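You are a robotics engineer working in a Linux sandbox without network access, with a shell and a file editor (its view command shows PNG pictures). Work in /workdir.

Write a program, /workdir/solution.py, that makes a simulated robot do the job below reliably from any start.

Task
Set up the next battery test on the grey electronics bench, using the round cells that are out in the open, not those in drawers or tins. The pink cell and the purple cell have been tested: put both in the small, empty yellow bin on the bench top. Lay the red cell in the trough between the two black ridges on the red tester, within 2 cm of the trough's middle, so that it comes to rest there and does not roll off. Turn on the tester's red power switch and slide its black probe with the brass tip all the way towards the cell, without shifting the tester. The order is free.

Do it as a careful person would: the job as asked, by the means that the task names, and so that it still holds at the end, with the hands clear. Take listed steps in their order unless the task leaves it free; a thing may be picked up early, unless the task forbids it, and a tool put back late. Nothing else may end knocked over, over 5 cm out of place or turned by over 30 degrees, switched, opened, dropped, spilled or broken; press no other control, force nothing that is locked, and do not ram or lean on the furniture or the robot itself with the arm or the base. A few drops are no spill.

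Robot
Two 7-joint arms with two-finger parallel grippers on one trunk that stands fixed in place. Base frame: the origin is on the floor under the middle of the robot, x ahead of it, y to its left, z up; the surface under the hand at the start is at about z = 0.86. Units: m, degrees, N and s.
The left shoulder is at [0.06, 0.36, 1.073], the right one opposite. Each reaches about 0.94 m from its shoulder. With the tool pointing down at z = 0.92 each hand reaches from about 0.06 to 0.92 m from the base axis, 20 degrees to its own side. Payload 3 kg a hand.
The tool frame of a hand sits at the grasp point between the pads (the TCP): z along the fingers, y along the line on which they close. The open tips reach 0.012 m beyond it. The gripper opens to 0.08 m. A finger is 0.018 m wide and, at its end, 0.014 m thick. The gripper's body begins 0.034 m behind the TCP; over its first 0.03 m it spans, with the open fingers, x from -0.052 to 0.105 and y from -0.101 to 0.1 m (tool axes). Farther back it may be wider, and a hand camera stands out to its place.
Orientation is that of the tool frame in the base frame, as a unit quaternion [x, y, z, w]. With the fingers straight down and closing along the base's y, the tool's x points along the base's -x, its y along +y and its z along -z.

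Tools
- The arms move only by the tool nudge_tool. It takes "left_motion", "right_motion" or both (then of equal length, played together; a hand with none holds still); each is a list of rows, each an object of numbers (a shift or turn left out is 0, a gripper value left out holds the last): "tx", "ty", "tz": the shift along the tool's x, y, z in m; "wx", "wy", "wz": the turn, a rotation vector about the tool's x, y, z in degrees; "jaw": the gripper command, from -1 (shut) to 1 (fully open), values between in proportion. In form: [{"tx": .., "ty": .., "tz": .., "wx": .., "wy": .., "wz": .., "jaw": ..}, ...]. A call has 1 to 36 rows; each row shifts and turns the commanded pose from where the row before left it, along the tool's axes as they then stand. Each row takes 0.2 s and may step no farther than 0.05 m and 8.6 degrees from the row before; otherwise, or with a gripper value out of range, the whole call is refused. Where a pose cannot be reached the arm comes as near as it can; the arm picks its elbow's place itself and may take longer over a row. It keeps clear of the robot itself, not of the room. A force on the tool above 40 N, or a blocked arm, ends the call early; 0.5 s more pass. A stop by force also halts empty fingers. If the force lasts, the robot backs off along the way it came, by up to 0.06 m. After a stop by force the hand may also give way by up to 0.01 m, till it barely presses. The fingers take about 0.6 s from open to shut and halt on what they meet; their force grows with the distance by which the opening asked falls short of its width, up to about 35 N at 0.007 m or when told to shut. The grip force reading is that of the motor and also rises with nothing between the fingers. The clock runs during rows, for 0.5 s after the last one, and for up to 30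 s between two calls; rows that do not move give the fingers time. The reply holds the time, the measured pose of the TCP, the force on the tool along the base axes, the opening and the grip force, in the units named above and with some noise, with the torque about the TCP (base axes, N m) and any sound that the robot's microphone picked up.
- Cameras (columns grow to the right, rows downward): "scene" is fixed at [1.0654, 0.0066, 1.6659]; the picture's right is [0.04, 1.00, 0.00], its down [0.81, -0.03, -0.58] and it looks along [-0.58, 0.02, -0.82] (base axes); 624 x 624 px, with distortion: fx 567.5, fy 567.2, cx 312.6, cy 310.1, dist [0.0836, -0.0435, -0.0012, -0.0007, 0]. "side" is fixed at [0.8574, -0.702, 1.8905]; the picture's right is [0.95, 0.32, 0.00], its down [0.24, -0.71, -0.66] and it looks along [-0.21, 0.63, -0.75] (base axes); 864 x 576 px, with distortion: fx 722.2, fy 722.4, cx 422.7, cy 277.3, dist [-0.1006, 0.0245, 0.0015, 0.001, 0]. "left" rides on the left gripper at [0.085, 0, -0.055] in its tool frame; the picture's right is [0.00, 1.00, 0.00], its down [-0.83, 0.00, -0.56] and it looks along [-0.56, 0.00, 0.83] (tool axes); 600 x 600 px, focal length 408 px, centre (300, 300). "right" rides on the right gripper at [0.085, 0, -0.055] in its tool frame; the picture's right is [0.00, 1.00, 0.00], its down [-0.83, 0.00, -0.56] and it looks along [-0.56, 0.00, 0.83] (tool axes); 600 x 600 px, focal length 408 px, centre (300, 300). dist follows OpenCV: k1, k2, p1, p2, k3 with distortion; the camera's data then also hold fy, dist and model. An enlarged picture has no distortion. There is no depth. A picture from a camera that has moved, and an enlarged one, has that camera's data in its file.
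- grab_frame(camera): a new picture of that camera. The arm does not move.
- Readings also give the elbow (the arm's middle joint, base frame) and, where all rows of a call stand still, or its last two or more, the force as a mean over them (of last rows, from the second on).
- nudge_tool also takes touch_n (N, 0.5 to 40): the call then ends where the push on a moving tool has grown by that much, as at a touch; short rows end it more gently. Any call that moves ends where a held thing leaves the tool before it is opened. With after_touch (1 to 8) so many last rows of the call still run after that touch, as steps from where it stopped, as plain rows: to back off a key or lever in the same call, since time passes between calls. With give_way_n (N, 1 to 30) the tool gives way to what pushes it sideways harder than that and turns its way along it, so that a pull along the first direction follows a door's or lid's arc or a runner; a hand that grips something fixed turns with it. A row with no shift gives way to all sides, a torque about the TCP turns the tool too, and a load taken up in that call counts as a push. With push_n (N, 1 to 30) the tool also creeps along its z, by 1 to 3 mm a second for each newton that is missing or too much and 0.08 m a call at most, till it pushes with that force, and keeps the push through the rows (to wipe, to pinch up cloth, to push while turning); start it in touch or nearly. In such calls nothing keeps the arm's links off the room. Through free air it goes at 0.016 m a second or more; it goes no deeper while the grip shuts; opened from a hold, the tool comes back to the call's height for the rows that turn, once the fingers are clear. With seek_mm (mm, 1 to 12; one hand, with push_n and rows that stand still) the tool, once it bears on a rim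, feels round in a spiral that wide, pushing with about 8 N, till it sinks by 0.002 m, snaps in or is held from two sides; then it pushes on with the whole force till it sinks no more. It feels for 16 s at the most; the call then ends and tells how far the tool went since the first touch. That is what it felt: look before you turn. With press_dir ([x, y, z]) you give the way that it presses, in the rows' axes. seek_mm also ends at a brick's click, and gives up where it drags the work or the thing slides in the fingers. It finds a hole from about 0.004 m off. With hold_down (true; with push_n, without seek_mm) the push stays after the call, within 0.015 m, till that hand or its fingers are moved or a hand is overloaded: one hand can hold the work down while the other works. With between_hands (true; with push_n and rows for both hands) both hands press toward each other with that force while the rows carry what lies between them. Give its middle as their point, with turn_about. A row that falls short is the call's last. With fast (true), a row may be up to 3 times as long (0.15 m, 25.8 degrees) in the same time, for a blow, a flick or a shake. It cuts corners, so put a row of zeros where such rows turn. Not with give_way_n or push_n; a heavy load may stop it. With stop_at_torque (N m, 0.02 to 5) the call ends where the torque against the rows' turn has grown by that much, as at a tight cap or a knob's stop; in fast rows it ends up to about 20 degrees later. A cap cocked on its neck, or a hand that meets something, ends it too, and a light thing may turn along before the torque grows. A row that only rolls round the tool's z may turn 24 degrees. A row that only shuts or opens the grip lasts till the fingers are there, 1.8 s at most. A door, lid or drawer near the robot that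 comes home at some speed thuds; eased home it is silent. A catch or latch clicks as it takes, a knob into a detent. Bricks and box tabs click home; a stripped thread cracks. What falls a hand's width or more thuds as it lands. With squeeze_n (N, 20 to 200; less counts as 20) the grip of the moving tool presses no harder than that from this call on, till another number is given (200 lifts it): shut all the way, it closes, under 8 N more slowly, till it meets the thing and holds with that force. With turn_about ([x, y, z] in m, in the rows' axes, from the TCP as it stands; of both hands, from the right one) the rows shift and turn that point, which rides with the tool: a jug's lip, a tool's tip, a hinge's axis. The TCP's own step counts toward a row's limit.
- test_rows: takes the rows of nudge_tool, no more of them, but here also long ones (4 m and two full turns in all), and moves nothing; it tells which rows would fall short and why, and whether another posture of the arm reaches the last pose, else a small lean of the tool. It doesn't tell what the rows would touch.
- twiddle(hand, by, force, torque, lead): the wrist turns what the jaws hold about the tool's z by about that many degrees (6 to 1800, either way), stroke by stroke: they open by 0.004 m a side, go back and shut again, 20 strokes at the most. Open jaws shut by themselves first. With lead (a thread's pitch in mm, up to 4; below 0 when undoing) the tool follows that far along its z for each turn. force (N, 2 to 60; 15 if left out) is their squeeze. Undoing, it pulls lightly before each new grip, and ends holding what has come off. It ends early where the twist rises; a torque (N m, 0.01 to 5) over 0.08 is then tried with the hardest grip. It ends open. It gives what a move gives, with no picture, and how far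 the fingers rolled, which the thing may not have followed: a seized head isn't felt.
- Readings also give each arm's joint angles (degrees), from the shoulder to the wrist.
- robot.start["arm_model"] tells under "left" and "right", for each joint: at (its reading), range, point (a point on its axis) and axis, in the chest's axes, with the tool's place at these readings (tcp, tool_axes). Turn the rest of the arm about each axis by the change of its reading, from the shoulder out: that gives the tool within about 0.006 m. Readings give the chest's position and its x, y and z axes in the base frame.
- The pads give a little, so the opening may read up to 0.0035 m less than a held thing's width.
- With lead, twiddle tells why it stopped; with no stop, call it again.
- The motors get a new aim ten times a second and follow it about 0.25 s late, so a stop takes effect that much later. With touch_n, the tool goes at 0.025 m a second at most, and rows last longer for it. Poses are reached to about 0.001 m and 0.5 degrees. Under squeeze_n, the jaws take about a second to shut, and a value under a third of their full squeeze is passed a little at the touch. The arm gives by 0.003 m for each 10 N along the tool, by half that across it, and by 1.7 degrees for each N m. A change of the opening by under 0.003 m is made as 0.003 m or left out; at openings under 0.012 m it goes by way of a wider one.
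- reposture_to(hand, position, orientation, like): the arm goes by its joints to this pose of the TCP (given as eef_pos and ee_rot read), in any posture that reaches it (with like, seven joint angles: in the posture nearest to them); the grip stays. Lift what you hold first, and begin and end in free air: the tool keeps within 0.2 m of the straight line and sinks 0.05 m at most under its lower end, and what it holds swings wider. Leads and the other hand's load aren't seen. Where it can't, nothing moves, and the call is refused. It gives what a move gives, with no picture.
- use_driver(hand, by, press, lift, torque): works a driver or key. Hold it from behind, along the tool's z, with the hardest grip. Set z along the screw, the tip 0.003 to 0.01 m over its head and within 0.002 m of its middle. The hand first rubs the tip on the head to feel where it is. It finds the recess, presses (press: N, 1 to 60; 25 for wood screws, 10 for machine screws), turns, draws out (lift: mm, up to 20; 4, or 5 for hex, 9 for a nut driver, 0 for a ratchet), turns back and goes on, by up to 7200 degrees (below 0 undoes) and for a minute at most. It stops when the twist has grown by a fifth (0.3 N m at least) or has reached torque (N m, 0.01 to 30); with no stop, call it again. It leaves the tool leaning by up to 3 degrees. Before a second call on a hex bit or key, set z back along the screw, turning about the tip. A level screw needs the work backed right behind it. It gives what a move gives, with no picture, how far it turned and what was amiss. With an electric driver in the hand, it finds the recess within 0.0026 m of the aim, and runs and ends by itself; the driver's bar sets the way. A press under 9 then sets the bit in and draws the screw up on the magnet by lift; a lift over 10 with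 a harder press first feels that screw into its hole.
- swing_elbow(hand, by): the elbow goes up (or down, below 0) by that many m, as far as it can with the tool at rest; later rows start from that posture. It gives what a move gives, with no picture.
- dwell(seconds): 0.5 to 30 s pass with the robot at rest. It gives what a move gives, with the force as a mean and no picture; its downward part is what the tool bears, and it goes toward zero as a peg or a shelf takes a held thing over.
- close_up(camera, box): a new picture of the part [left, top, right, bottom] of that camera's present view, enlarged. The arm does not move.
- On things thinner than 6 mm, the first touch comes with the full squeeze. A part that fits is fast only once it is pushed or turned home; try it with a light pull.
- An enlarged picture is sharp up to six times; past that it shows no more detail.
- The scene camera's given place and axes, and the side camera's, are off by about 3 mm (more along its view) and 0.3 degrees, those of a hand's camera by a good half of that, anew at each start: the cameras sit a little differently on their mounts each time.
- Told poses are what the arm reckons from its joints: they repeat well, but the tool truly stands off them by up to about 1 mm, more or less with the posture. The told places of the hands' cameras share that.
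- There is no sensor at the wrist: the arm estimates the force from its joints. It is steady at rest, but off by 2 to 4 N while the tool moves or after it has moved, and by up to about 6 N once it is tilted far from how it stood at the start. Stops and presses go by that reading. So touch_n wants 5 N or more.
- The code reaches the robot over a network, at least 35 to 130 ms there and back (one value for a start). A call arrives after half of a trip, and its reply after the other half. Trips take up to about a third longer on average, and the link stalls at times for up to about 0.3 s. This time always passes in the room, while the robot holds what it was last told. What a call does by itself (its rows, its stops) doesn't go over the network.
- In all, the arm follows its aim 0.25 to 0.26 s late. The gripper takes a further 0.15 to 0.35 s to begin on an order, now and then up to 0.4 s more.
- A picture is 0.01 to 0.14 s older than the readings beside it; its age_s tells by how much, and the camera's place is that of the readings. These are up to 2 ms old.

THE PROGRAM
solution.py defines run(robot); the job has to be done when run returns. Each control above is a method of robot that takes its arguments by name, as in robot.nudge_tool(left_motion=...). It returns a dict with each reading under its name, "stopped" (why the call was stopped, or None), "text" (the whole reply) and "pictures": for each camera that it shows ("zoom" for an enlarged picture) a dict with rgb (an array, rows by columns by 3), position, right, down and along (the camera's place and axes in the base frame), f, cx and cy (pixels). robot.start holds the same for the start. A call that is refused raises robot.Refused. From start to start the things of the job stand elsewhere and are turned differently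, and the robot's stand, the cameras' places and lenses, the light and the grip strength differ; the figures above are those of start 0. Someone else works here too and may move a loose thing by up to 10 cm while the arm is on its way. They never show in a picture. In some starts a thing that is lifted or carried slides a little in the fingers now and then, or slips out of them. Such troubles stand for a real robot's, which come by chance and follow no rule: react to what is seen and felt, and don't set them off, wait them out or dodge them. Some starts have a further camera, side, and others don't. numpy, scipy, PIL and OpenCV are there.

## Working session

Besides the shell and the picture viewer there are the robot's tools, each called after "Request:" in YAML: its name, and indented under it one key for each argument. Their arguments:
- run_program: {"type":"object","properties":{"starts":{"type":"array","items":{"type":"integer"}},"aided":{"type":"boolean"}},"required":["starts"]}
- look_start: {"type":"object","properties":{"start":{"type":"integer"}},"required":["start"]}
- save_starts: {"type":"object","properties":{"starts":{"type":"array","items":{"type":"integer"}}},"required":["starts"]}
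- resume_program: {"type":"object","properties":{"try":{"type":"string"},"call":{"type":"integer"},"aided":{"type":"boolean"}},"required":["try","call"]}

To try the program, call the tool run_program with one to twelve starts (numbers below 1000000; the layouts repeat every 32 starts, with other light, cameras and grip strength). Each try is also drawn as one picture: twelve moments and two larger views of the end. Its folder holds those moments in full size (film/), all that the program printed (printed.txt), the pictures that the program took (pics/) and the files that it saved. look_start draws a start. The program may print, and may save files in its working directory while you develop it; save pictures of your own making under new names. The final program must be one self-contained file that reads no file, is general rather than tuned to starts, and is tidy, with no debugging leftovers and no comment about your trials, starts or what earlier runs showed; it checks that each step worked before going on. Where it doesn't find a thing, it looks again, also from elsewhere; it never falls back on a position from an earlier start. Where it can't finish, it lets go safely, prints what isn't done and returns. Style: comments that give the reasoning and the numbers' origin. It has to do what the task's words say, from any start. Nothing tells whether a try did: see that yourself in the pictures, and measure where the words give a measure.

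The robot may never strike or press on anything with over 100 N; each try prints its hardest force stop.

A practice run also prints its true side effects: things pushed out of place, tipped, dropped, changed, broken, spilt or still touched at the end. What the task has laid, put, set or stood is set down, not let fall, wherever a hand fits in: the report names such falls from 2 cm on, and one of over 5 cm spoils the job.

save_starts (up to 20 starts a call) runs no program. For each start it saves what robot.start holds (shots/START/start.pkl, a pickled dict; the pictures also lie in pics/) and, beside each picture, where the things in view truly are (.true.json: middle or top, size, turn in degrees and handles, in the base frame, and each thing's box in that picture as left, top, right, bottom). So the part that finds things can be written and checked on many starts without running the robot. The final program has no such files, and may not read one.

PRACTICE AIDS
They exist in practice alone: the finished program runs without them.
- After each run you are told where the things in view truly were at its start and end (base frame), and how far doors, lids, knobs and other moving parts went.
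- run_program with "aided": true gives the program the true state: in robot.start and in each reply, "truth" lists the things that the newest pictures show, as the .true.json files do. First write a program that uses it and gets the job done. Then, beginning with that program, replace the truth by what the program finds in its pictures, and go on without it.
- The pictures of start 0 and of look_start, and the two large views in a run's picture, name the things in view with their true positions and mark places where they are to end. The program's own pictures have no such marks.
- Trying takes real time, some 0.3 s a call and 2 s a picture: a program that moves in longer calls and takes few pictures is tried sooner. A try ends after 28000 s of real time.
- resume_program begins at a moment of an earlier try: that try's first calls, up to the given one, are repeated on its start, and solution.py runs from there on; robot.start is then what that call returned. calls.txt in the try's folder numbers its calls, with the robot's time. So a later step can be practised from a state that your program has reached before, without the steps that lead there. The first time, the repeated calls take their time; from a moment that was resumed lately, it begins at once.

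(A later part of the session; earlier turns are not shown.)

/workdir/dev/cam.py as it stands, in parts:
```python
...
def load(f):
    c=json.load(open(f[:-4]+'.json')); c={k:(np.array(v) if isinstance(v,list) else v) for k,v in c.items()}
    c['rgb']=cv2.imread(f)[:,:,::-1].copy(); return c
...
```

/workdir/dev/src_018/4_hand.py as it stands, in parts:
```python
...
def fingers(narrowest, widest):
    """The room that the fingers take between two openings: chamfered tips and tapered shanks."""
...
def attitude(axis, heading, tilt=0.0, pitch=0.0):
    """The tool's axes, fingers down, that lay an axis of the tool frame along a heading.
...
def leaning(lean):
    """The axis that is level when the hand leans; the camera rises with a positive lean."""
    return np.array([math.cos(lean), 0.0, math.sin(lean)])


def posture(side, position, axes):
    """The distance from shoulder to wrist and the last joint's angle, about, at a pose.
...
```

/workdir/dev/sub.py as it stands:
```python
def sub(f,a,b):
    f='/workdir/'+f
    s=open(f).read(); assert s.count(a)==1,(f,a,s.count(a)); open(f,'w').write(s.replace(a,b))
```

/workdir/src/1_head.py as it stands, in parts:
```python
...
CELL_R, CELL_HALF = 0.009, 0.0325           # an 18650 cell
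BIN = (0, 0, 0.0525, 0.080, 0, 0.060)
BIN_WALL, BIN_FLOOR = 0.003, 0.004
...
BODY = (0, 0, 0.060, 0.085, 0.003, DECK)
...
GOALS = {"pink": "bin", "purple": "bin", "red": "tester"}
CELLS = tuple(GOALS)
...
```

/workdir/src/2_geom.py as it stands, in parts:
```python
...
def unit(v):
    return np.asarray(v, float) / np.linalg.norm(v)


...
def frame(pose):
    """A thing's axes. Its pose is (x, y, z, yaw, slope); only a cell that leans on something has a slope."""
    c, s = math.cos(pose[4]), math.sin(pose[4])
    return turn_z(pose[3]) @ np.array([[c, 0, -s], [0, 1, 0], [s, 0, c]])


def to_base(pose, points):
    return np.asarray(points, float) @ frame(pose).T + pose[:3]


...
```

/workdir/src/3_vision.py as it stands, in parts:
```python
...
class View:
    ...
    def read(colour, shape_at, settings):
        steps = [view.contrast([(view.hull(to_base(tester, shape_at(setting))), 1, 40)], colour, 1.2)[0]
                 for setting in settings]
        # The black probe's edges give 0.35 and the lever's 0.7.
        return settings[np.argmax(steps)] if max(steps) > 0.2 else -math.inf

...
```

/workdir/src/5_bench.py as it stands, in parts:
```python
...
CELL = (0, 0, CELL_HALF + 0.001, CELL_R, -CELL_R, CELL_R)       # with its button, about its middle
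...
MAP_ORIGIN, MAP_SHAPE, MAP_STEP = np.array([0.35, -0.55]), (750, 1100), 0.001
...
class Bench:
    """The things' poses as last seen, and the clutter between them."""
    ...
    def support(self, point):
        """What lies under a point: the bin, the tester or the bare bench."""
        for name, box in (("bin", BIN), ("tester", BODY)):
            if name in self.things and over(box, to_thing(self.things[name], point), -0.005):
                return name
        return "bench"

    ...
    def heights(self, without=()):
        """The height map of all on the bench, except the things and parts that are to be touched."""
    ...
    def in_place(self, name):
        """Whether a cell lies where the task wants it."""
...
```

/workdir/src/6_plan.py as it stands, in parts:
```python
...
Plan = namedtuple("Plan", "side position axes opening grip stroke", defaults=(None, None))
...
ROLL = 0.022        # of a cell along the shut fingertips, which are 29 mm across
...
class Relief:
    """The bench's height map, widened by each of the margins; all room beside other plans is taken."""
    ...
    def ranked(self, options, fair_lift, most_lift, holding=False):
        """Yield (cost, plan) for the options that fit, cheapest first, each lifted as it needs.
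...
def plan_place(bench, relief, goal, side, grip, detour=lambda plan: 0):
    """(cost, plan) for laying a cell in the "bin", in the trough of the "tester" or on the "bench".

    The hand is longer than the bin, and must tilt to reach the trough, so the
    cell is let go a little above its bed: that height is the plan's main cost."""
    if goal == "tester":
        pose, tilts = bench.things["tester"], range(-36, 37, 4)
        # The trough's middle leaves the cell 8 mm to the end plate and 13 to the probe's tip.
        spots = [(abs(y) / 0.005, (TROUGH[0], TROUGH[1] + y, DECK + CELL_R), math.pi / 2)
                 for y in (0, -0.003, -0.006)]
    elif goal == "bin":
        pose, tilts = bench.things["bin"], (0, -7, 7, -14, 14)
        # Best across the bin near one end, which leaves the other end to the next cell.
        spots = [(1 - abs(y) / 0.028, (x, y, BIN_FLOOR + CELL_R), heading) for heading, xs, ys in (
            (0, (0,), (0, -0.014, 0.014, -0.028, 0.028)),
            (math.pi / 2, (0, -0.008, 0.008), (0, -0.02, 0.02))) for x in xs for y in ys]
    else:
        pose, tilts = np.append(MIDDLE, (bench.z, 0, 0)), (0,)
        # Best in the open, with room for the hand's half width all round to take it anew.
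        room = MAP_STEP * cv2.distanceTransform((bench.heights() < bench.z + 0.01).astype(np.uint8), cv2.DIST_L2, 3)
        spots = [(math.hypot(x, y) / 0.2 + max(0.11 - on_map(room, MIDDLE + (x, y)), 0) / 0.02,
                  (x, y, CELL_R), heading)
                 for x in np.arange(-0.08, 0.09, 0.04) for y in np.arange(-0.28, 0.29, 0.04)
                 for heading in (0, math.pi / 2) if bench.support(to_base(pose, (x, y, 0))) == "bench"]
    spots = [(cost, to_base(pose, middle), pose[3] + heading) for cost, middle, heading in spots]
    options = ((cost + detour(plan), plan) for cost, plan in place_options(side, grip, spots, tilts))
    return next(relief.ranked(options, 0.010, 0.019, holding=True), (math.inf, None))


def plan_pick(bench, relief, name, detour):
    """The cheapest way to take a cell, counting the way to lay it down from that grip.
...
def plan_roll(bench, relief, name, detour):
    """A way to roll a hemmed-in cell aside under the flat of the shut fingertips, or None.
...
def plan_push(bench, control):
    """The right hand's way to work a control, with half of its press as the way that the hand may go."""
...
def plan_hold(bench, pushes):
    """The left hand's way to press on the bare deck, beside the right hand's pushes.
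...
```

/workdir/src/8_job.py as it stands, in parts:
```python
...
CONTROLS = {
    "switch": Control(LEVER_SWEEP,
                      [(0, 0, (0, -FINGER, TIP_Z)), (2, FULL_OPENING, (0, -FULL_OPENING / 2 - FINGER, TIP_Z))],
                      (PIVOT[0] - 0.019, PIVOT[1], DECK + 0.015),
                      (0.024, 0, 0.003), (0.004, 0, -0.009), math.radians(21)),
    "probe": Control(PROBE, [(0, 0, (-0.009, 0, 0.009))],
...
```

```bash
cd /workdir && cat dev/layouts.py dev/t_pick.py dev/load.py && python3 dev/layouts.py | cut -c1-200; ls dev
```

```text
import json,glob,pickle,math,numpy as np
def raw(i):
    th={}
    for f in glob.glob(f'/workdir/shots/{i}/pics/*.true.json'):
        for t in json.load(open(f))['things']:
            th[(t['name'],tuple(t.get('centre',t.get('top',[0]))))]=t
    return list(th.values())
if __name__=='__main__':
  for i in range(32):
    th=raw(i)
    tr=[t for t in th if t['name']=='tester trough'][0]
    b=[t for t in th if t['name']=='bin'][0]
    cells=[t for t in th if t['name']=='lithium cell' and t['centre'][1]-tr['top'][1]<0.35]
    print(i,'tester',np.round(np.array(tr['top'][:2])-(0.025,0.003),3),tr['yaw'],'bin',b['top'][:2],b['yaw'],[(*t['centre'],t['yaw'],t['tilt']) for t in cells])
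exec(open('/workdir/dev/t_reach.py').read().rsplit("if __name__",1)[0])
def full_bench(i):
    B=bench_of(i,False); th=layouts.raw(i); y0=B.things['tester'][1]
    cells=[t for t in th if t['name']=='lithium cell' and t['centre'][1]-y0<0.35]
    red=min(cells,key=lambda t:abs(t['yaw']+90)+(t['tilt']>1)*99); cells.remove(red); cells.sort(key=lambda t:t['centre'][0])
    for n,t in zip(('red','purple','pink'),[red]+cells): B.things[n]=np.array([*t['centre'],math.radians(t['yaw']),math.radians(57)*(t['centre'][2]>0.885)])
    # the floor
    B.clutter[:int((B.things['tester'][0]-0.31-MAP_ORIGIN[0])/MAP_STEP)]=0.025
    return B
def show(p):
    if p is None: return None
    g=p.grip and f"grip {p.grip.centre*1000} lean {math.degrees(math.asin(p.grip.axis[2])):.0f} w {p.grip.width}"
    return f"{p.side} {p.position} z {p.axes[:,2].round(2)} x {p.axes[:,0].round(2)} op {p.opening} {g} {p.stroke}"
if __name__=='__main__':
  for i in map(int,sys.argv[1:]):
    B=full_bench(i)
    for n in CELLS:
        R=Relief(B,[n]); p=plan_pick(B,R,n,lambda p:0); print(i,n,show(p),p and R.lifts(p,False)*1000)
        if p is None:
            R=Relief(B,CELLS); p=plan_roll(B,R,n,lambda p:0); print('   roll',show(p),p and R.lifts(p,False)*1000)
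            if p:
                cell=B.things[n]; pts=np.vstack(fingers(0,0)); tips=pts[pts[:,2]>0.0119]
                for sh in (0,1): print(np.unique((to_thing(cell,tips@p.axes.T+p.position+sh*p.stroke)*1000).round(1)[:,1:],axis=0).tolist())
                B.things[n]=cell+np.append(unit(p.stroke*(1,1,0))*ROLL,(0,0))
                R=Relief(B,[n]); p=plan_pick(B,R,n,lambda p:0); print('   then',show(p),p and R.lifts(p,False)*1000)
        del B.things[n]
import sys,time,glob; sys.path.insert(0,'/workdir/dev')
exec(''.join(open(f).read() for f in sorted(glob.glob('/workdir/src/*.py'))))
np.set_printoptions(precision=4,suppress=True,linewidth=200)
import pickle
def logs(run):
    L=pickle.load(open(f'/workdir/runs/{run}/log.pkl','rb'))
    for e in L: e['picture']['rgb']=cv2.imdecode(e['picture']['rgb'],1)
    return L
def rig_of(e):
    r=Rig.__new__(Rig); r.readings=e['readings']; r.mounts=e['mounts']; return r
def view_of(e): return rig_of(e).look(e['camera'],e['picture'])
import json,os
def pic_of(f):
    p=json.load(open(f[:-4]+'.json')); p['rgb']=cv2.imread(f)[:,:,::-1].copy(); return p
def view_file(f,opening=0.08):
    p=pic_of(f); v=View(p)
    if 'left' in f or 'right' in f:
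        r,d,a=v.axes; c=math.cos(CAMERA_SLANT)
        axes=np.array([-c*d-0.56*a,r,-0.56*d+c*a]).T; pos=v.origin-axes@CAMERA
        for part in fingers(opening,opening): v=v.behind(pos+part@axes.T)
    return v
0 tester [ 0.81 -0.03] -90.0 bin [0.577, -0.082] 0.0 [(0.695, 0.048, 0.869, 116.0, 154), (0.544, 0.144, 0.869, 101.0, 0), (0.56, 0.05, 0.869, -90.0, 0)]
1 tester [ 0.86 -0.08] -90.0 bin [0.59, -0.15] -180.0 [(0.724, 0.046, 0.869, 28.0, 0), (0.61, 0.1, 0.869, -180.0, 0), (0.62, -0.018, 0.869, -90.0, 0)]
2 tester [ 0.81 -0.03] -90.0 bin [0.623, -0.089] 1.0 [(0.701, 0.116, 0.869, 1.0, 0), (0.558, 0.133, 0.869, 147.0, 0), (0.56, 0.05, 0.869, -90.0, 0)]
3 tester [ 0.81 -0.03] -90.0 bin [0.54, -0.1] -180.0 [(0.697, 0.101, 0.869, 152.0, 0), (0.557, 0.123, 0.869, -13.0, 0), (0.556, 0.039, 0.869, -90.0, 0)]
4 tester [ 0.81 -0.03] -90.0 bin [0.618, -0.062] -90.0 [(0.695, 0.048, 0.869, 116.0, 154), (0.56, 0.15, 0.869, 180.0, 0), (0.56, 0.05, 0.869, -90.0, 0)]
5 tester [ 0.81 -0.03] -90.0 bin [0.623, -0.053] 86.0 [(0.676, 0.105, 0.869, 31.0, 0), (0.56, 0.15, 0.869, 180.0, 0), (0.56, 0.05, 0.869, -90.0, 0)]
6 tester [ 0.81 -0.03] -90.0 bin [0.58, -0.062] -93.0 [(0.719, 0.095, 0.869, -21.0, 180), (0.572, 0.161, 0.869, -36.0, 0), (0.56, 0.05, 0.869, -90.0, 0)]
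7 tester [ 0.81 -0.03] -90.0 bin [0.621, -0.097] 70.0 [(0.717, 0.071, 0.869, 150.0, 85), (0.571, 0.162, 0.869, -20.0, 0), (0.56, 0.05, 0.869, -90.0, 0)]
8 tester [0.81 0.07] -90.0 bin [0.54, 0.0] 180.0 [(0.69, 0.204, 0.869, 166.0, 0), (0.56, 0.25, 0.869, 180.0, 0), (0.54, 0.131, 0.869, -90.0, 0)]
9 tester [0.81 0.02] -90.0 bin [0.546, -0.026] -100.0 [(0.695, 0.098, 0.869, 116.0, 154), (0.58, 0.17, 0.869, -168.0, 0), (0.56, 0.1, 0.869, -90.0, 0)]
10 tester [ 0.81 -0.03] -90.0 bin [0.551, -0.089] 92.0 [(0.681, 0.086, 0.869, 23.0, 108), (0.56, 0.131, 0.869, 79.0, 0), (0.571, 0.047, 0.869, -90.0, 0)]
11 tester [ 0.81 -0.03] -90.0 bin [0.592, -0.074] -94.0 [(0.61, 0.116, 0.869, 99.0, 126), (0.56, 0.15, 0.869, 180.0, 0), (0.554, 0.038, 0.869, -90.0, 0)]
12 tester [ 0.81 -0.03] -90.0 bin [0.636, -0.097] 92.0 [(0.67, 0.104, 0.871, -74.0, 4), (0.557, 0.107, 0.869, -168.0, 0), (0.556, 0.037, 0.869, -90.0, 0)]
13 tester [ 0.81 -0.03] -90.0 bin [0.613, -0.086] 120.0 [(0.658, 0.157, 0.869, 159.0, 57), (0.549, 0.14, 0.869, -54.0, 0), (0.56, 0.05, 0.869, -90.0, 0)]
14 tester [ 0.81 -0.03] -90.0 bin [0.564, -0.096] 65.0 [(0.638, 0.105, 0.869, 34.0, 180), (0.545, 0.143, 0.869, -1.0, 0), (0.56, 0.05, 0.869, -90.0, 0)]
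15 tester [0.81 0.02] -90.0 bin [0.559, -0.038] -59.0 [(0.684, 0.209, 0.871, -124.0, 4), (0.56, 0.2, 0.869, 180.0, 0), (0.563, 0.109, 0.869, -90.0, 0)]
16 tester [ 0.81 -0.03] -90.0 bin [0.576, -0.1] -74.0 [(0.719, 0.072, 0.869, 48.0, 65), (0.56, 0.15, 0.869, 180.0, 0), (0.56, 0.05, 0.869, -90.0, 0)]
17 tester [ 0.81 -0.03] -90.0 bin [0.643, -0.066] -104.0 [(0.695, 0.048, 0.869, 116.0, 154), (0.559, 0.124, 0.869, 36.0, 0), (0.576, 0.051, 0.869, -90.0, 0)]
18 tester [ 0.86 -0.03] -90.0 bin [0.622, -0.089] -116.0 [(0.745, 0.048, 0.869, 116.0, 154), (0.593, 0.145, 0.869, 134.0, 0), (0.61, 0.05, 0.869, -90.0, 0)]
19 tester [ 0.81 -0.03] -90.0 bin [0.54, -0.1] 180.0 [(0.695, 0.048, 0.869, 116.0, 154), (0.572, 0.141, 0.869, 9.0, 0), (0.572, 0.047, 0.869, -90.0, 0)]
20 tester [0.86 0.02] -90.0 bin [0.59, -0.05] -180.0 [(0.749, 0.153, 0.869, 142.0, 30), (0.604, 0.198, 0.869, 71.0, 0), (0.614, 0.092, 0.869, -90.0, 0)]
21 tester [ 0.81 -0.03] -90.0 bin [0.54, -0.1] 180.0 [(0.694, 0.1, 0.869, -148.0, 0), (0.56, 0.151, 0.869, 32.0, 0), (0.575, 0.04, 0.869, -90.0, 0)]
22 tester [0.81 0.02] -90.0 bin [0.54, -0.05] -180.0 [(0.695, 0.098, 0.869, 116.0, 154), (0.541, 0.193, 0.869, 115.0, 0), (0.56, 0.1, 0.869, -90.0, 0)]
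23 tester [0.81 0.02] -90.0 bin [0.663, 0.026] 14.0 [(0.669, 0.135, 0.892, -91.0, 123), (0.56, 0.2, 0.869, 180.0, 0), (0.56, 0.1, 0.869, -90.0, 0)]
24 tester [ 0.81 -0.03] -90.0 bin [0.66, -0.078] 18.0 [(0.683, 0.058, 0.869, -77.0, 180), (0.55, 0.12, 0.869, -167.0, 0), (0.56, 0.05, 0.869, -90.0, 0)]
25 tester [ 0.81 -0.03] -90.0 bin [0.581, -0.091] 91.0 [(0.695, 0.048, 0.869, 116.0, 154), (0.56, 0.15, 0.869, 180.0, 0), (0.56, 0.05, 0.869, -90.0, 0)]
26 tester [ 0.91 -0.13] -90.0 bin [0.674, -0.203] 86.0 [(0.804, -0.005, 0.869, -176.0, 0), (0.66, 0.05, 0.869, -180.0, 0), (0.675, -0.068, 0.869, -90.0, 0)]
27 tester [ 0.81 -0.13] -90.0 bin [0.652, -0.177] -27.0 [(0.718, -0.054, 0.869, 60.0, 52), (0.551, 0.016, 0.869, 177.0, 0), (0.541, -0.054, 0.869, -90.0, 0)]
28 tester [ 0.81 -0.03] -90.0 bin [0.548, -0.082] -7.0 [(0.581, 0.05, 0.869, -71.0, 90), (0.552, 0.117, 0.869, 170.0, 0), (0.556, 0.049, 0.869, -82.0, 0)]
29 tester [ 0.86 -0.08] -90.0 bin [0.585, -0.126] -2.0 [(0.694, 0.04, 0.869, 126.0, 161), (0.61, 0.1, 0.869, -180.0, 0), (0.619, 0.015, 0.869, -90.0, 0)]
30 tester [ 0.86 -0.03] -90.0 bin [0.632, -0.07] -76.0 [(0.745, 0.048, 0.869, 116.0, 154), (0.599, 0.162, 0.869, -156.0, 0), (0.61, 0.05, 0.869, -90.0, 0)]
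31 tester [ 0.81 -0.08] -90.0 bin [0.54, -0.15] -180.0 [(0.666, 0.029, 0.869, -45.0, 176), (0.542, 0.07, 0.869, -155.0, 0), (0.56, 0.0, 0.869, -90.0, 0)]
a.png
b.png
base.py
brief.sh
cam.py
cap_tail.py
debug_tail.py
fault_tail.py
final_candidate1.py
jumps.py
layouts.py
load.py
m.py
m0.png
m12.png
m18.png
m2.py
m6.png
mont.py
resume_tail.py
skew.py
src_018
steps.py
steps_tail.py
sub.py
t_awk.py
t_binq.py
t_cal.py
t_cal2.py
t_clut.py
t_clut2.py
t_conf.py
t_conf2.py
t_conf3.py
t_ctl.py
t_fp.py
t_held.py
t_hold.py
t_inhand2.py
t_inhand_pics.py
t_lean.py
t_lean2.py
t_lean3.py
t_log.py
t_lowbin.py
t_ov.py
t_over.py
t_pad.py
t_perc.py
t_pick.py
t_plan.py
t_q.py
t_q2.py
t_reach.py
t_show.py
t_tiles.py
t_white.py
tab.py
truth.py
```

```bash
cd /workdir && cat > dev/t_mc.py <<'E'
exec(open('/workdir/dev/load.py').read())
def poly(pose,box,grow=0):
    c=np.array([(sx*(box[2]+grow),sy*(box[3]+grow),0) for sx,sy in((-1,-1),(1,-1),(1,1),(-1,1))])
    return to_base(pose,c)[:,:2].astype(np.float32)
def overlap(a,b): return cv2.intersectConvexConvex(a*1000,b*1000)[0]>0
def sample_layout(rng):
    off=np.array([rng.choice([0,.05,.1],p=[.72,.2,.08]),rng.choice([-.1,-.05,0,.05,.1],p=[.1,.15,.5,.17,.08])])
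    while True:
        U=rng.uniform
        T={'tester':np.array([.81,-.03,.86,0,0]),
           'bin':np.array([U(.54,.665),U(-.1,-.02),.86,U(0,6.28),0]),
           'pink':np.array([U(.58,.72),U(.03,.16),.869,U(0,6.28),0]),
           'purple':np.array([U(.54,.58),U(.10,.165),.869,U(0,6.28),0]),
           'red':np.array([U(.54,.58),U(.03,.06),.869,-math.pi/2+U(-.1,.1),0])}
        P={n:poly(p,{'tester':BODY,'bin':BIN}.get(n,CELL),0.002) for n,p in T.items()}
        if any(overlap(P[a],P[b]) for a,b in itertools.combinations(P,2)): continue
        if P['bin'][:,0].min()<0.485: continue
        for p in T.values(): p[:2]+=off
        return T
def play(T):
    B=Bench(0.86,T); B.clutter[:int((B.things['tester'][0]-0.335-MAP_ORIGIN[0])/MAP_STEP)]=0.025
    tries=Counter(); log=[]
    while True:
        steps=[n for n in CELLS if not B.in_place(n) and tries[n]<5]
        if not steps: break
        n=min(steps,key=lambda s:tries[s]); tries[n]+=1
        p=plan_pick(B,Relief(B,[n]),n,lambda p:0)
        if p is None:
            r=plan_roll(B,Relief(B,CELLS),n,lambda p:0)
            if r: B.things[n]=B.things[n]+np.append(unit(r.stroke*(1,1,0))*ROLL,(0,0)); log.append('roll '+n)
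            else: log.append('noroom '+n)
            continue
        if p.grip.width>0.03: log.append('ends '+n)
        del B.things[n]
        c,q=plan_place(B,Relief(B),GOALS[n],p.side,p.grip)
        if q is None:
            log.append('regrasp '+n); c,q=plan_place(B,Relief(B),'bench',p.side,p.grip)
            if q is None: log.append('NOPLACE'); return False,log
        m=q.position+q.axes@q.grip.centre; a=q.axes@q.grip.axis
        z={'bin':.873,'tester':.899,'bench':.869}[B.support(m)]
        B.things[n]=np.array([m[0],m[1],z,math.atan2(a[1],a[0]),0])
    ok=all(B.in_place(n) for n in CELLS)
    try:
        plan_hold(B,[plan_push(B,c) for c in CONTROLS.values()])
    except Trouble as t: ok=False; log.append(str(t))
    return ok,log
if __name__=='__main__':
    for s in range(int(sys.argv[1]),int(sys.argv[2])):
        T=sample_layout(np.random.default_rng(s)); t=time.time(); ok,log=play(dict(T))
        print(s,ok,T['tester'][:2],log,f'{time.time()-t:.0f}s',flush=True)
E
(OMP_NUM_THREADS=1 timeout 560 python3 dev/t_mc.py 0 100 > /tmp/mc0.txt &  OMP_NUM_THREADS=1 timeout 560 python3 dev/t_mc.py 100 200 > /tmp/mc1.txt; wait); cat /tmp/mc0.txt /tmp/mc1.txt | wc -l; cat /tmp/mc0.txt /tmp/mc1.txt | grep -v '\[\]' | cut -c1-200
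```

```text
200
1 True [0.81 0.07] ['noroom pink', 'ends pink'] 2s
4 False [ 0.91 -0.03] ['regrasp red', 'regrasp red', 'regrasp red', 'regrasp red', 'regrasp red', "the right hand doesn't fit in at the tester"] 7s
6 False [ 0.81 -0.03] ['ends pink', 'regrasp purple', 'regrasp purple', 'regrasp purple', 'regrasp purple', 'regrasp purple'] 80s
10 False [ 0.91 -0.08] ['regrasp red', 'regrasp red', 'regrasp red', 'regrasp red', 'regrasp red'] 7s
13 False [0.86 0.02] ["the right hand doesn't fit in at the tester"] 1s
34 True [0.81 0.02] ['roll red'] 2s
41 False [0.91 0.02] ['regrasp red', 'regrasp red', 'regrasp red', 'regrasp red', 'regrasp red', "the right hand doesn't fit in at the tester"] 8s
47 True [0.86 0.02] ['regrasp red'] 3s
51 False [ 0.91 -0.03] ['regrasp red', 'regrasp red', 'regrasp red', 'regrasp red', 'regrasp red', "the right hand doesn't fit in at the tester"] 6s
64 False [ 0.91 -0.03] ['regrasp red', 'regrasp red', 'regrasp red', 'regrasp red', 'regrasp red', "the right hand doesn't fit in at the tester"] 7s
66 False [ 0.91 -0.03] ['regrasp red', 'regrasp red', 'regrasp red', 'regrasp red', 'regrasp red', "the right hand doesn't fit in at the tester"] 10s
69 False [ 0.81 -0.03] ['ends pink', 'regrasp purple', 'regrasp purple', 'regrasp purple', 'regrasp purple', 'regrasp purple'] 65s
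73 False [ 0.81 -0.03] ['ends pink', 'regrasp purple', 'regrasp purple', 'regrasp purple', 'regrasp purple', 'regrasp purple'] 85s
75 False [ 0.81 -0.08] ["the right hand doesn't fit in at the tester"] 1s
77 False [ 0.86 -0.03] ['regrasp red', 'regrasp red', 'regrasp red', 'regrasp red', 'regrasp red'] 7s
82 False [0.91 0.02] ['regrasp red', 'regrasp red', 'regrasp red', 'regrasp red', 'regrasp red', "the right hand doesn't fit in at the tester"] 5s
84 False [0.86 0.02] ['ends pink', 'regrasp purple', 'regrasp purple', 'regrasp purple', 'regrasp purple', 'regrasp purple'] 60s
93 False [ 0.91 -0.03] ['ends pink', 'regrasp red', 'regrasp red', 'regrasp red', 'regrasp red', 'regrasp red', "the right hand doesn't fit in at the tester"] 10s
98 False [0.91 0.02] ['regrasp red', 'regrasp red', 'regrasp red', 'regrasp red', 'regrasp red', "the right hand doesn't fit in at the tester"] 6s
101 False [ 0.91 -0.03] ['regrasp red', 'regrasp red', 'regrasp red', 'regrasp red', 'regrasp red', "the right hand doesn't fit in at the tester"] 8s
106 False [ 0.91 -0.13] ["the right hand doesn't fit in at the tester"] 1s
110 False [ 0.91 -0.03] ['regrasp red', 'regrasp red', 'regrasp red', 'regrasp red', 'regrasp red', "the right hand doesn't fit in at the tester"] 8s
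118 False [0.91 0.07] ['regrasp red', 'regrasp red', 'regrasp red', 'regrasp red', 'regrasp red', "the right hand doesn't fit in at the tester"] 5s
119 False [ 0.91 -0.03] ['regrasp red', 'regrasp red', 'regrasp red', 'regrasp red', 'regrasp red', "the right hand doesn't fit in at the tester"] 8s
133 False [ 0.91 -0.03] ['regrasp red', 'regrasp red', 'regrasp red', 'regrasp red', 'regrasp red', "the right hand doesn't fit in at the tester"] 6s
134 False [ 0.91 -0.03] ['regrasp red', 'regrasp red', 'regrasp red', 'regrasp red', 'regrasp red', "the right hand doesn't fit in at the tester"] 8s
147 False [0.91 0.02] ['regrasp red', 'regrasp red', 'regrasp red', 'regrasp red', 'regrasp red', "the right hand doesn't fit in at the tester"] 7s
153 False [ 0.91 -0.03] ['regrasp red', 'regrasp red', 'regrasp red', 'regrasp red', 'regrasp red', "the right hand doesn't fit in at the tester"] 7s
158 False [0.91 0.02] ['regrasp red', 'regrasp red', 'regrasp red', 'regrasp red', 'regrasp red', "the right hand doesn't fit in at the tester"] 8s
174 False [0.91 0.02] ['regrasp red', 'regrasp red', 'regrasp red', 'regrasp red', 'regrasp red', "the right hand doesn't fit in at the tester"] 7s
179 False [0.86 0.07] ["the right hand doesn't fit in at the tester"] 1s
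183 False [0.91 0.02] ['regrasp red', 'regrasp red', 'regrasp red', 'regrasp red', 'regrasp red', "the right hand doesn't fit in at the tester"] 8s
191 False [0.91 0.02] ['regrasp red', 'regrasp red', 'regrasp red', 'regrasp red', 'regrasp red', "the right hand doesn't fit in at the tester"] 7s
197 False [0.91 0.02] ['regrasp red', 'regrasp red', 'regrasp red', 'regrasp red', 'regrasp red', "the right hand doesn't fit in at the tester"] 7s
```

```bash
cd /workdir && cat > dev/t_mcshow.py <<'E'
exec(open('/workdir/dev/t_mc.py').read().rsplit("if __name__",1)[0])
ims=[]
for s in map(int,sys.argv[1:]):
    T=sample_layout(np.random.default_rng(s)); B=Bench(0.86,T); h=B.heights()
    t=T['tester']; i,j=((t[:2]-MAP_ORIGIN)/MAP_STEP).astype(int)
    im=cv2.applyColorMap(np.clip((h-0.86)*4000,0,255).astype(np.uint8),cv2.COLORMAP_VIRIDIS)
    for n in CELLS: 
        a,b=((T[n][:2]-MAP_ORIGIN)/MAP_STEP).astype(int); cv2.circle(im,(int(b),int(a)),4,{'pink':(200,150,255),'purple':(200,0,120),'red':(0,0,255)}[n],-1)
    im=np.ascontiguousarray(im[i-330:i+80,j-180:j+240][::-1,::-1]); cv2.putText(im,f'{s} {t[:2]}',(5,20),0,0.6,(255,255,255)); ims.append(im)
while len(ims)%3: ims.append(ims[0]*0)
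cv2.imwrite('/workdir/dev/a.png',np.vstack([np.hstack(ims[k:k+3]) for k in range(0,len(ims),3)]))
E
python3 dev/t_mcshow.py 6 69 73 13 75 106 179 77 84
```

```text
(no output)
```

View /workdir/dev/a.png

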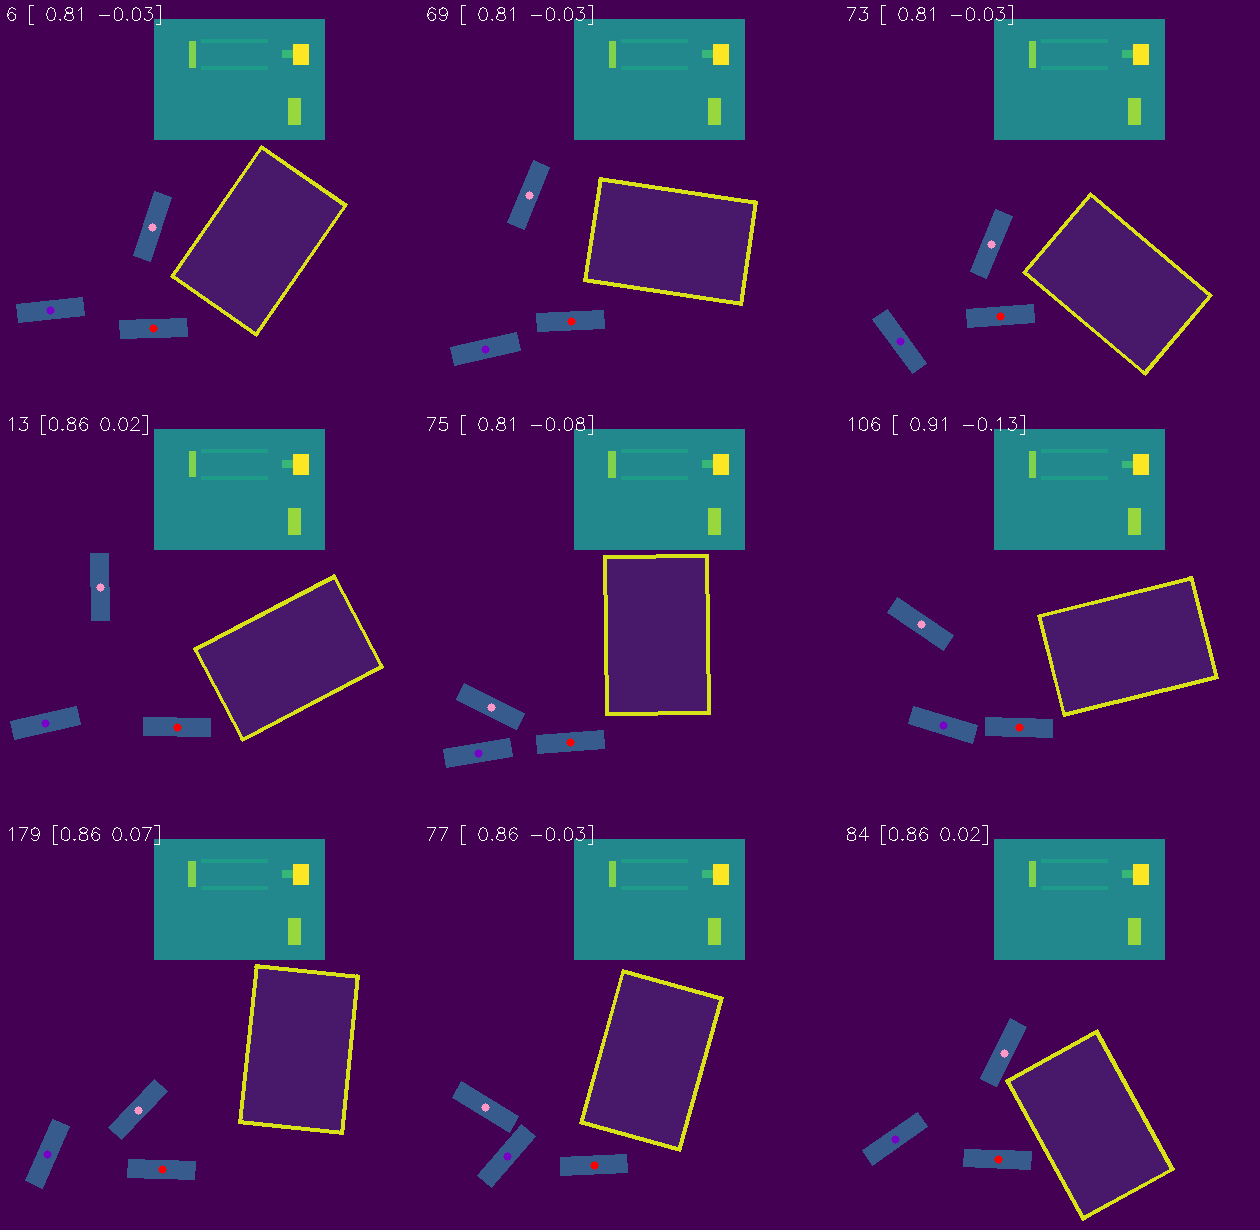

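```bash
cd /workdir && python3 - <<'E'
exec(open('dev/sub.py').read())
sub('src/6_plan.py','''        # Best across the bin near one end, which leaves the other end to the next cell.
        spots = [(1 - abs(y) / 0.028, (x, y, BIN_FLOOR + CELL_R), heading) for heading, xs, ys in (
            (0, (0,), (0, -0.014, 0.014, -0.028, 0.028)),
            (math.pi / 2, (0, -0.008, 0.008), (0, -0.02, 0.02))) for x in xs for y in ys]
''','''        # Best near an end or a side, which leaves room for the next cell. Only a cell
        # that is held by its ends gets near a side.
        spots = [(max(1 - math.hypot(x, y) / 0.028, 0), (x, y, BIN_FLOOR + CELL_R), heading) for heading, xs, ys in (
            (0, (0,), (0, -0.014, 0.014, -0.028, 0.028)),
            (math.pi / 2, (0, -0.008, 0.008), (0, -0.02, 0.02)),
            (math.pi / 2, (-0.033, 0.033), (0,))) for x in xs for y in ys]
''')
sub('src/6_plan.py','''    return next(relief.ranked(options, 0.010, 0.019, holding=True), (math.inf, None))''',
'''    # The most lift is just enough to lay one cell on another.
    return next(relief.ranked(options, 0.010, 0.020, holding=True), (math.inf, None))''')
sub('dev/t_mc.py','''    off=np.array([rng.choice([0,.05,.1],p=[.72,.2,.08]),rng.choice([-.1,-.05,0,.05,.1],p=[.1,.15,.5,.17,.08])])
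''','''    off=np.array([rng.choice([0,.05,.1],p=[.72,.2,.08]),rng.choice([-.1,-.05,0,.05,.1],p=[.1,.15,.5,.17,.08])])
    if off[0]>.07: off[1]=-.1
''')
sub('dev/t_mc.py','''<0.485: continue''','''<0.485 or P['bin'][:,0].max()>0.738: continue''')
E
cat > dev/t_why.py <<'E'
exec(open('/workdir/dev/t_mc.py').read().rsplit("if __name__",1)[0])
for s in map(int,sys.argv[1:]):
    T=sample_layout(np.random.default_rng(s)); B=Bench(0.86,{n:T[n] for n in('bin','tester')}); ps=[]
    for n,c in CONTROLS.items():
        try: p=plan_push(B,c); ps.append(p); print(s,n,p.axes[:,2].round(2),p.opening,np.round(posture(*p[:3]),3))
        except Trouble as t: print(s,n,t)
E
python3 dev/t_why.py 13 106
(OMP_NUM_THREADS=1 timeout 560 python3 dev/t_mc.py 0 200 > /tmp/mc0.txt &  OMP_NUM_THREADS=1 timeout 560 python3 dev/t_mc.py 200 400 > /tmp/mc1.txt; wait); cat /tmp/mc0.txt /tmp/mc1.txt | wc -l; cat /tmp/mc0.txt /tmp/mc1.txt | grep -v '\[\]' | sed "s/'regrasp red', 'regrasp red', 'regrasp red', 'regrasp red'/RRx4/" | cut -c1-200
```

```text
13 switch [-0.    0.34 -0.94] 0 [  0.689 -71.347]
13 probe the right hand doesn't fit in at the tester
106 switch [ 0.07  0.34 -0.94] 0 [  0.69  -83.482]
106 probe the right hand doesn't fit in at the tester
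400
1 True [0.81 0.07] ['noroom pink', 'ends pink'] 2s
4 False [ 0.91 -0.13] ['roll pink', 'regrasp red', 'ends pink', RRx4, "the left hand doesn't fit in at the tester"] 8s
6 True [ 0.81 -0.03] ['ends pink'] 4s
13 False [0.86 0.02] ["the right hand doesn't fit in at the tester"] 1s
18 True [ 0.81 -0.03] ['ends red', 'regrasp red'] 2s
22 True [ 0.81 -0.08] ['ends red', 'regrasp red'] 2s
47 True [0.86 0.02] ['regrasp red'] 3s
64 False [ 0.91 -0.13] [RRx4, 'regrasp red', "the right hand doesn't fit in at the tester"] 7s
66 False [ 0.91 -0.13] ['noroom pink', 'noroom pink', 'noroom pink', 'noroom pink', 'noroom pink'] 1s
69 True [ 0.81 -0.03] ['ends pink'] 4s
73 True [ 0.81 -0.03] ['ends pink'] 5s
84 True [0.86 0.02] ['ends pink'] 4s
92 True [ 0.81 -0.13] ['roll pink'] 2s
93 True [ 0.91 -0.13] ['ends pink'] 3s
98 False [ 0.91 -0.13] ["the right hand doesn't fit in at the tester"] 1s
106 False [ 0.91 -0.13] ["the right hand doesn't fit in at the tester"] 1s
110 False [ 0.91 -0.13] ["the left hand doesn't fit in at the tester"] 2s
119 False [ 0.91 -0.13] [RRx4, 'regrasp red', "the right hand doesn't fit in at the tester"] 7s
134 False [ 0.91 -0.13] [RRx4, 'regrasp red', "the right hand doesn't fit in at the tester"] 8s
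153 False [ 0.91 -0.13] ["the right hand doesn't fit in at the tester"] 1s
158 True [ 0.91 -0.13] ['roll pink'] 2s
191 True [ 0.91 -0.13] ['regrasp red', 'regrasp red'] 5s
197 False [ 0.91 -0.13] [RRx4, 'regrasp red'] 8s
201 False [ 0.91 -0.13] ['ends pink', RRx4, 'regrasp red', "the right hand doesn't fit in at the tester"] 8s
208 False [ 0.91 -0.13] ["the right hand doesn't fit in at the tester"] 2s
210 True [ 0.86 -0.03] ['ends red', 'regrasp red'] 1s
229 False [0.86 0.02] ["the right hand doesn't fit in at the tester"] 1s
230 True [ 0.81 -0.03] ['roll pink'] 2s
240 True [ 0.81 -0.13] ['roll pink'] 2s
253 True [ 0.81 -0.03] ['ends red', 'regrasp red'] 2s
255 True [ 0.86 -0.03] ['ends pink'] 4s
275 False [ 0.91 -0.13] ["the right hand doesn't fit in at the tester"] 3s
285 True [ 0.81 -0.08] ['ends red', 'regrasp red'] 2s
289 True [ 0.86 -0.13] ['roll pink', 'ends pink'] 4s
301 True [ 0.81 -0.08] ['ends purple'] 3s
305 True [ 0.81 -0.03] ['ends purple'] 4s
313 True [ 0.81 -0.03] ['ends pink'] 4s
316 False [ 0.91 -0.13] ['noroom pink', 'ends red', 'regrasp red', 'noroom pink', 'noroom pink', 'noroom pink', 'noroom pink', "the left hand doesn't fit in at the tester"] 3s
318 False [ 0.91 -0.13] [RRx4, 'regrasp red'] 8s
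323 True [0.81 0.02] ['noroom pink', 'roll red'] 2s
326 True [ 0.81 -0.03] ['roll pink'] 2s
328 False [ 0.91 -0.13] [RRx4, 'regrasp red'] 8s
333 True [0.86 0.02] ['roll red'] 2s
345 True [ 0.81 -0.03] ['roll pink'] 2s
348 True [ 0.81 -0.03] ['ends pink'] 4s
360 False [ 0.91 -0.13] ["the left hand doesn't fit in at the tester"] 1s
364 True [ 0.81 -0.03] ['ends purple'] 3s
370 True [0.86 0.02] ['ends pink'] 4s
373 False [ 0.91 -0.13] ["the right hand doesn't fit in at the tester"] 3s
381 True [0.86 0.07] ['regrasp red'] 2s
```

```bash
cd /workdir && cp -r src dev/src_022 && cat > dev/t_swing.py <<'E'
exec(open('/workdir/dev/t_mc.py').read().rsplit("if __name__",1)[0])
def leading(axes,opening,way):
    pts=np.vstack(fingers(opening,opening)); pts=np.unique(pts[pts[:,2]>0.008],axis=0)
    ahead=pts@axes.T@way
    return np.average(pts,0,np.exp((ahead-ahead.max())/0.001))
def push2(bench,name):
    c=CONTROLS[name]; tester=bench.things['tester']; side='right'
    stroke=frame(tester)@(c.stroke+np.divide(c.press,2)); way=unit(stroke*(1,1,0))
    att=[(((lean-20)/10)**2+(tilt/(25 if tilt>0 else 10))**2,0,lean,tilt) for lean in (20,14,26) for tilt in range(-24,37,4)]
    att+=[(3+(lean/40)**2+(tilt/25)**2+abs(swing)/45,swing,lean,tilt) for swing in SW for lean in range(-40,41,10) for tilt in range(-8,33,8)]
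    opts=[];info={}
    for price,swing,lean,tilt in att:
        axes=attitude(leaning(math.radians(-lean)),tester[3]-math.radians(90+swing),math.radians(tilt))
        for cost,op,_ in c.edges:
            p=Plan(side,to_base(tester,c.spot)-axes@leading(axes,op,way),axes,op,stroke=stroke)
            opts.append((price+cost,p)); info[id(axes)]=(swing,lean,tilt)
    cost,p=next(Relief(bench,[c.part]).ranked(opts,0.003,0.002),(0,None))
    return p,p and info[id(p.axes)]+(round(cost,1),)
SW=(-45,-30,-15,15,30,45)
for s in map(int,sys.argv[1:]):
    T=sample_layout(np.random.default_rng(s)); B=Bench(0.86,{n:T[n] for n in('bin','tester')}); t=T['tester']
    B.things['red']=np.array([t[0]+.025,t[1]+.003,.899,math.pi/2,0])
    r=[push2(B,n) for n in CONTROLS]
    try: h=all(p for p,_ in r) and plan_hold(B,[p for p,_ in r]).axes[:,2].round(2)
    except Trouble: h='NO HOLD'
    print(s,t[:2],'gap',round(t[0]-0.06-poly(T['bin'],BIN)[:,0].max(),3),[i for _,i in r],h)
E
python3 dev/t_swing.py 13 229 98 106 153 208 275 373 64 119 134 201 110 360 4 316
```

```text
13 [0.86 0.02] gap 0.025 [(0, 20, 4, np.float64(0.3)), (45, 30, 16, np.float64(5.5))] [ 0.4  -0.53 -0.75]
229 [0.86 0.02] gap 0.025 [(15, 10, 0, np.float64(5.4)), (45, 30, 16, np.float64(5.5))] [ 0.4  -0.53 -0.75]
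98 [ 0.91 -0.13] gap 0.024 [(0, 20, 4, np.float64(1.4)), (-45, -20, 24, np.float64(6.2))] [ 0.64  0.05 -0.76]
106 [ 0.91 -0.13] gap 0.027 [(0, 20, 4, np.float64(0.8)), (45, 30, 16, np.float64(6.4))] [ 0.63 -0.11 -0.76]
153 [ 0.91 -0.13] gap 0.035 [(0, 20, 12, np.float64(0.2)), (-45, -30, 24, np.float64(5.9))] [ 0.63 -0.11 -0.76]
208 [ 0.91 -0.13] gap 0.022 [(45, 10, 8, np.float64(4.2)), (-45, -20, 24, np.float64(6.2))] NO HOLD
275 [ 0.91 -0.13] gap 0.016 [(0, 20, 0, np.float64(2.0)), (-45, -40, 16, np.float64(6.2))] [ 0.63 -0.11 -0.76]
373 [ 0.91 -0.13] gap 0.025 [(0, 20, 0, np.float64(2.0)), (45, 30, 16, np.float64(6.4))] [ 0.63 -0.11 -0.76]
64 [ 0.91 -0.13] gap 0.035 [(0, 20, 4, np.float64(1.3)), (-45, -20, 24, np.float64(6.2))] [ 0.64  0.05 -0.76]
119 [ 0.91 -0.13] gap 0.026 [(0, 20, 0, np.float64(2.0)), (45, 30, 16, np.float64(6.4))] [ 0.63 -0.11 -0.76]
134 [ 0.91 -0.13] gap 0.027 [(0, 20, 0, np.float64(2.0)), (45, 30, 16, np.float64(6.4))] [ 0.63 -0.11 -0.76]
201 [ 0.91 -0.13] gap 0.029 [(0, 20, 0, np.float64(2.0)), (-45, -30, 24, np.float64(5.9))] [ 0.64  0.05 -0.76]
110 [ 0.91 -0.13] gap 0.034 [(0, 20, 8, np.float64(0.2)), (0, 14, 28, np.float64(3.6))] NO HOLD
360 [ 0.91 -0.13] gap 0.025 [(0, 20, 8, np.float64(0.2)), (0, 14, 28, np.float64(3.6))] NO HOLD
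4 [ 0.91 -0.13] gap 0.02 [(0, 20, 4, np.float64(0.8)), (0, 20, 28, np.float64(5.2))] NO HOLD
316 [ 0.91 -0.13] gap 0.018 [(0, 20, 8, np.float64(0.2)), (0, 14, 28, np.float64(3.6))] NO HOLD
```

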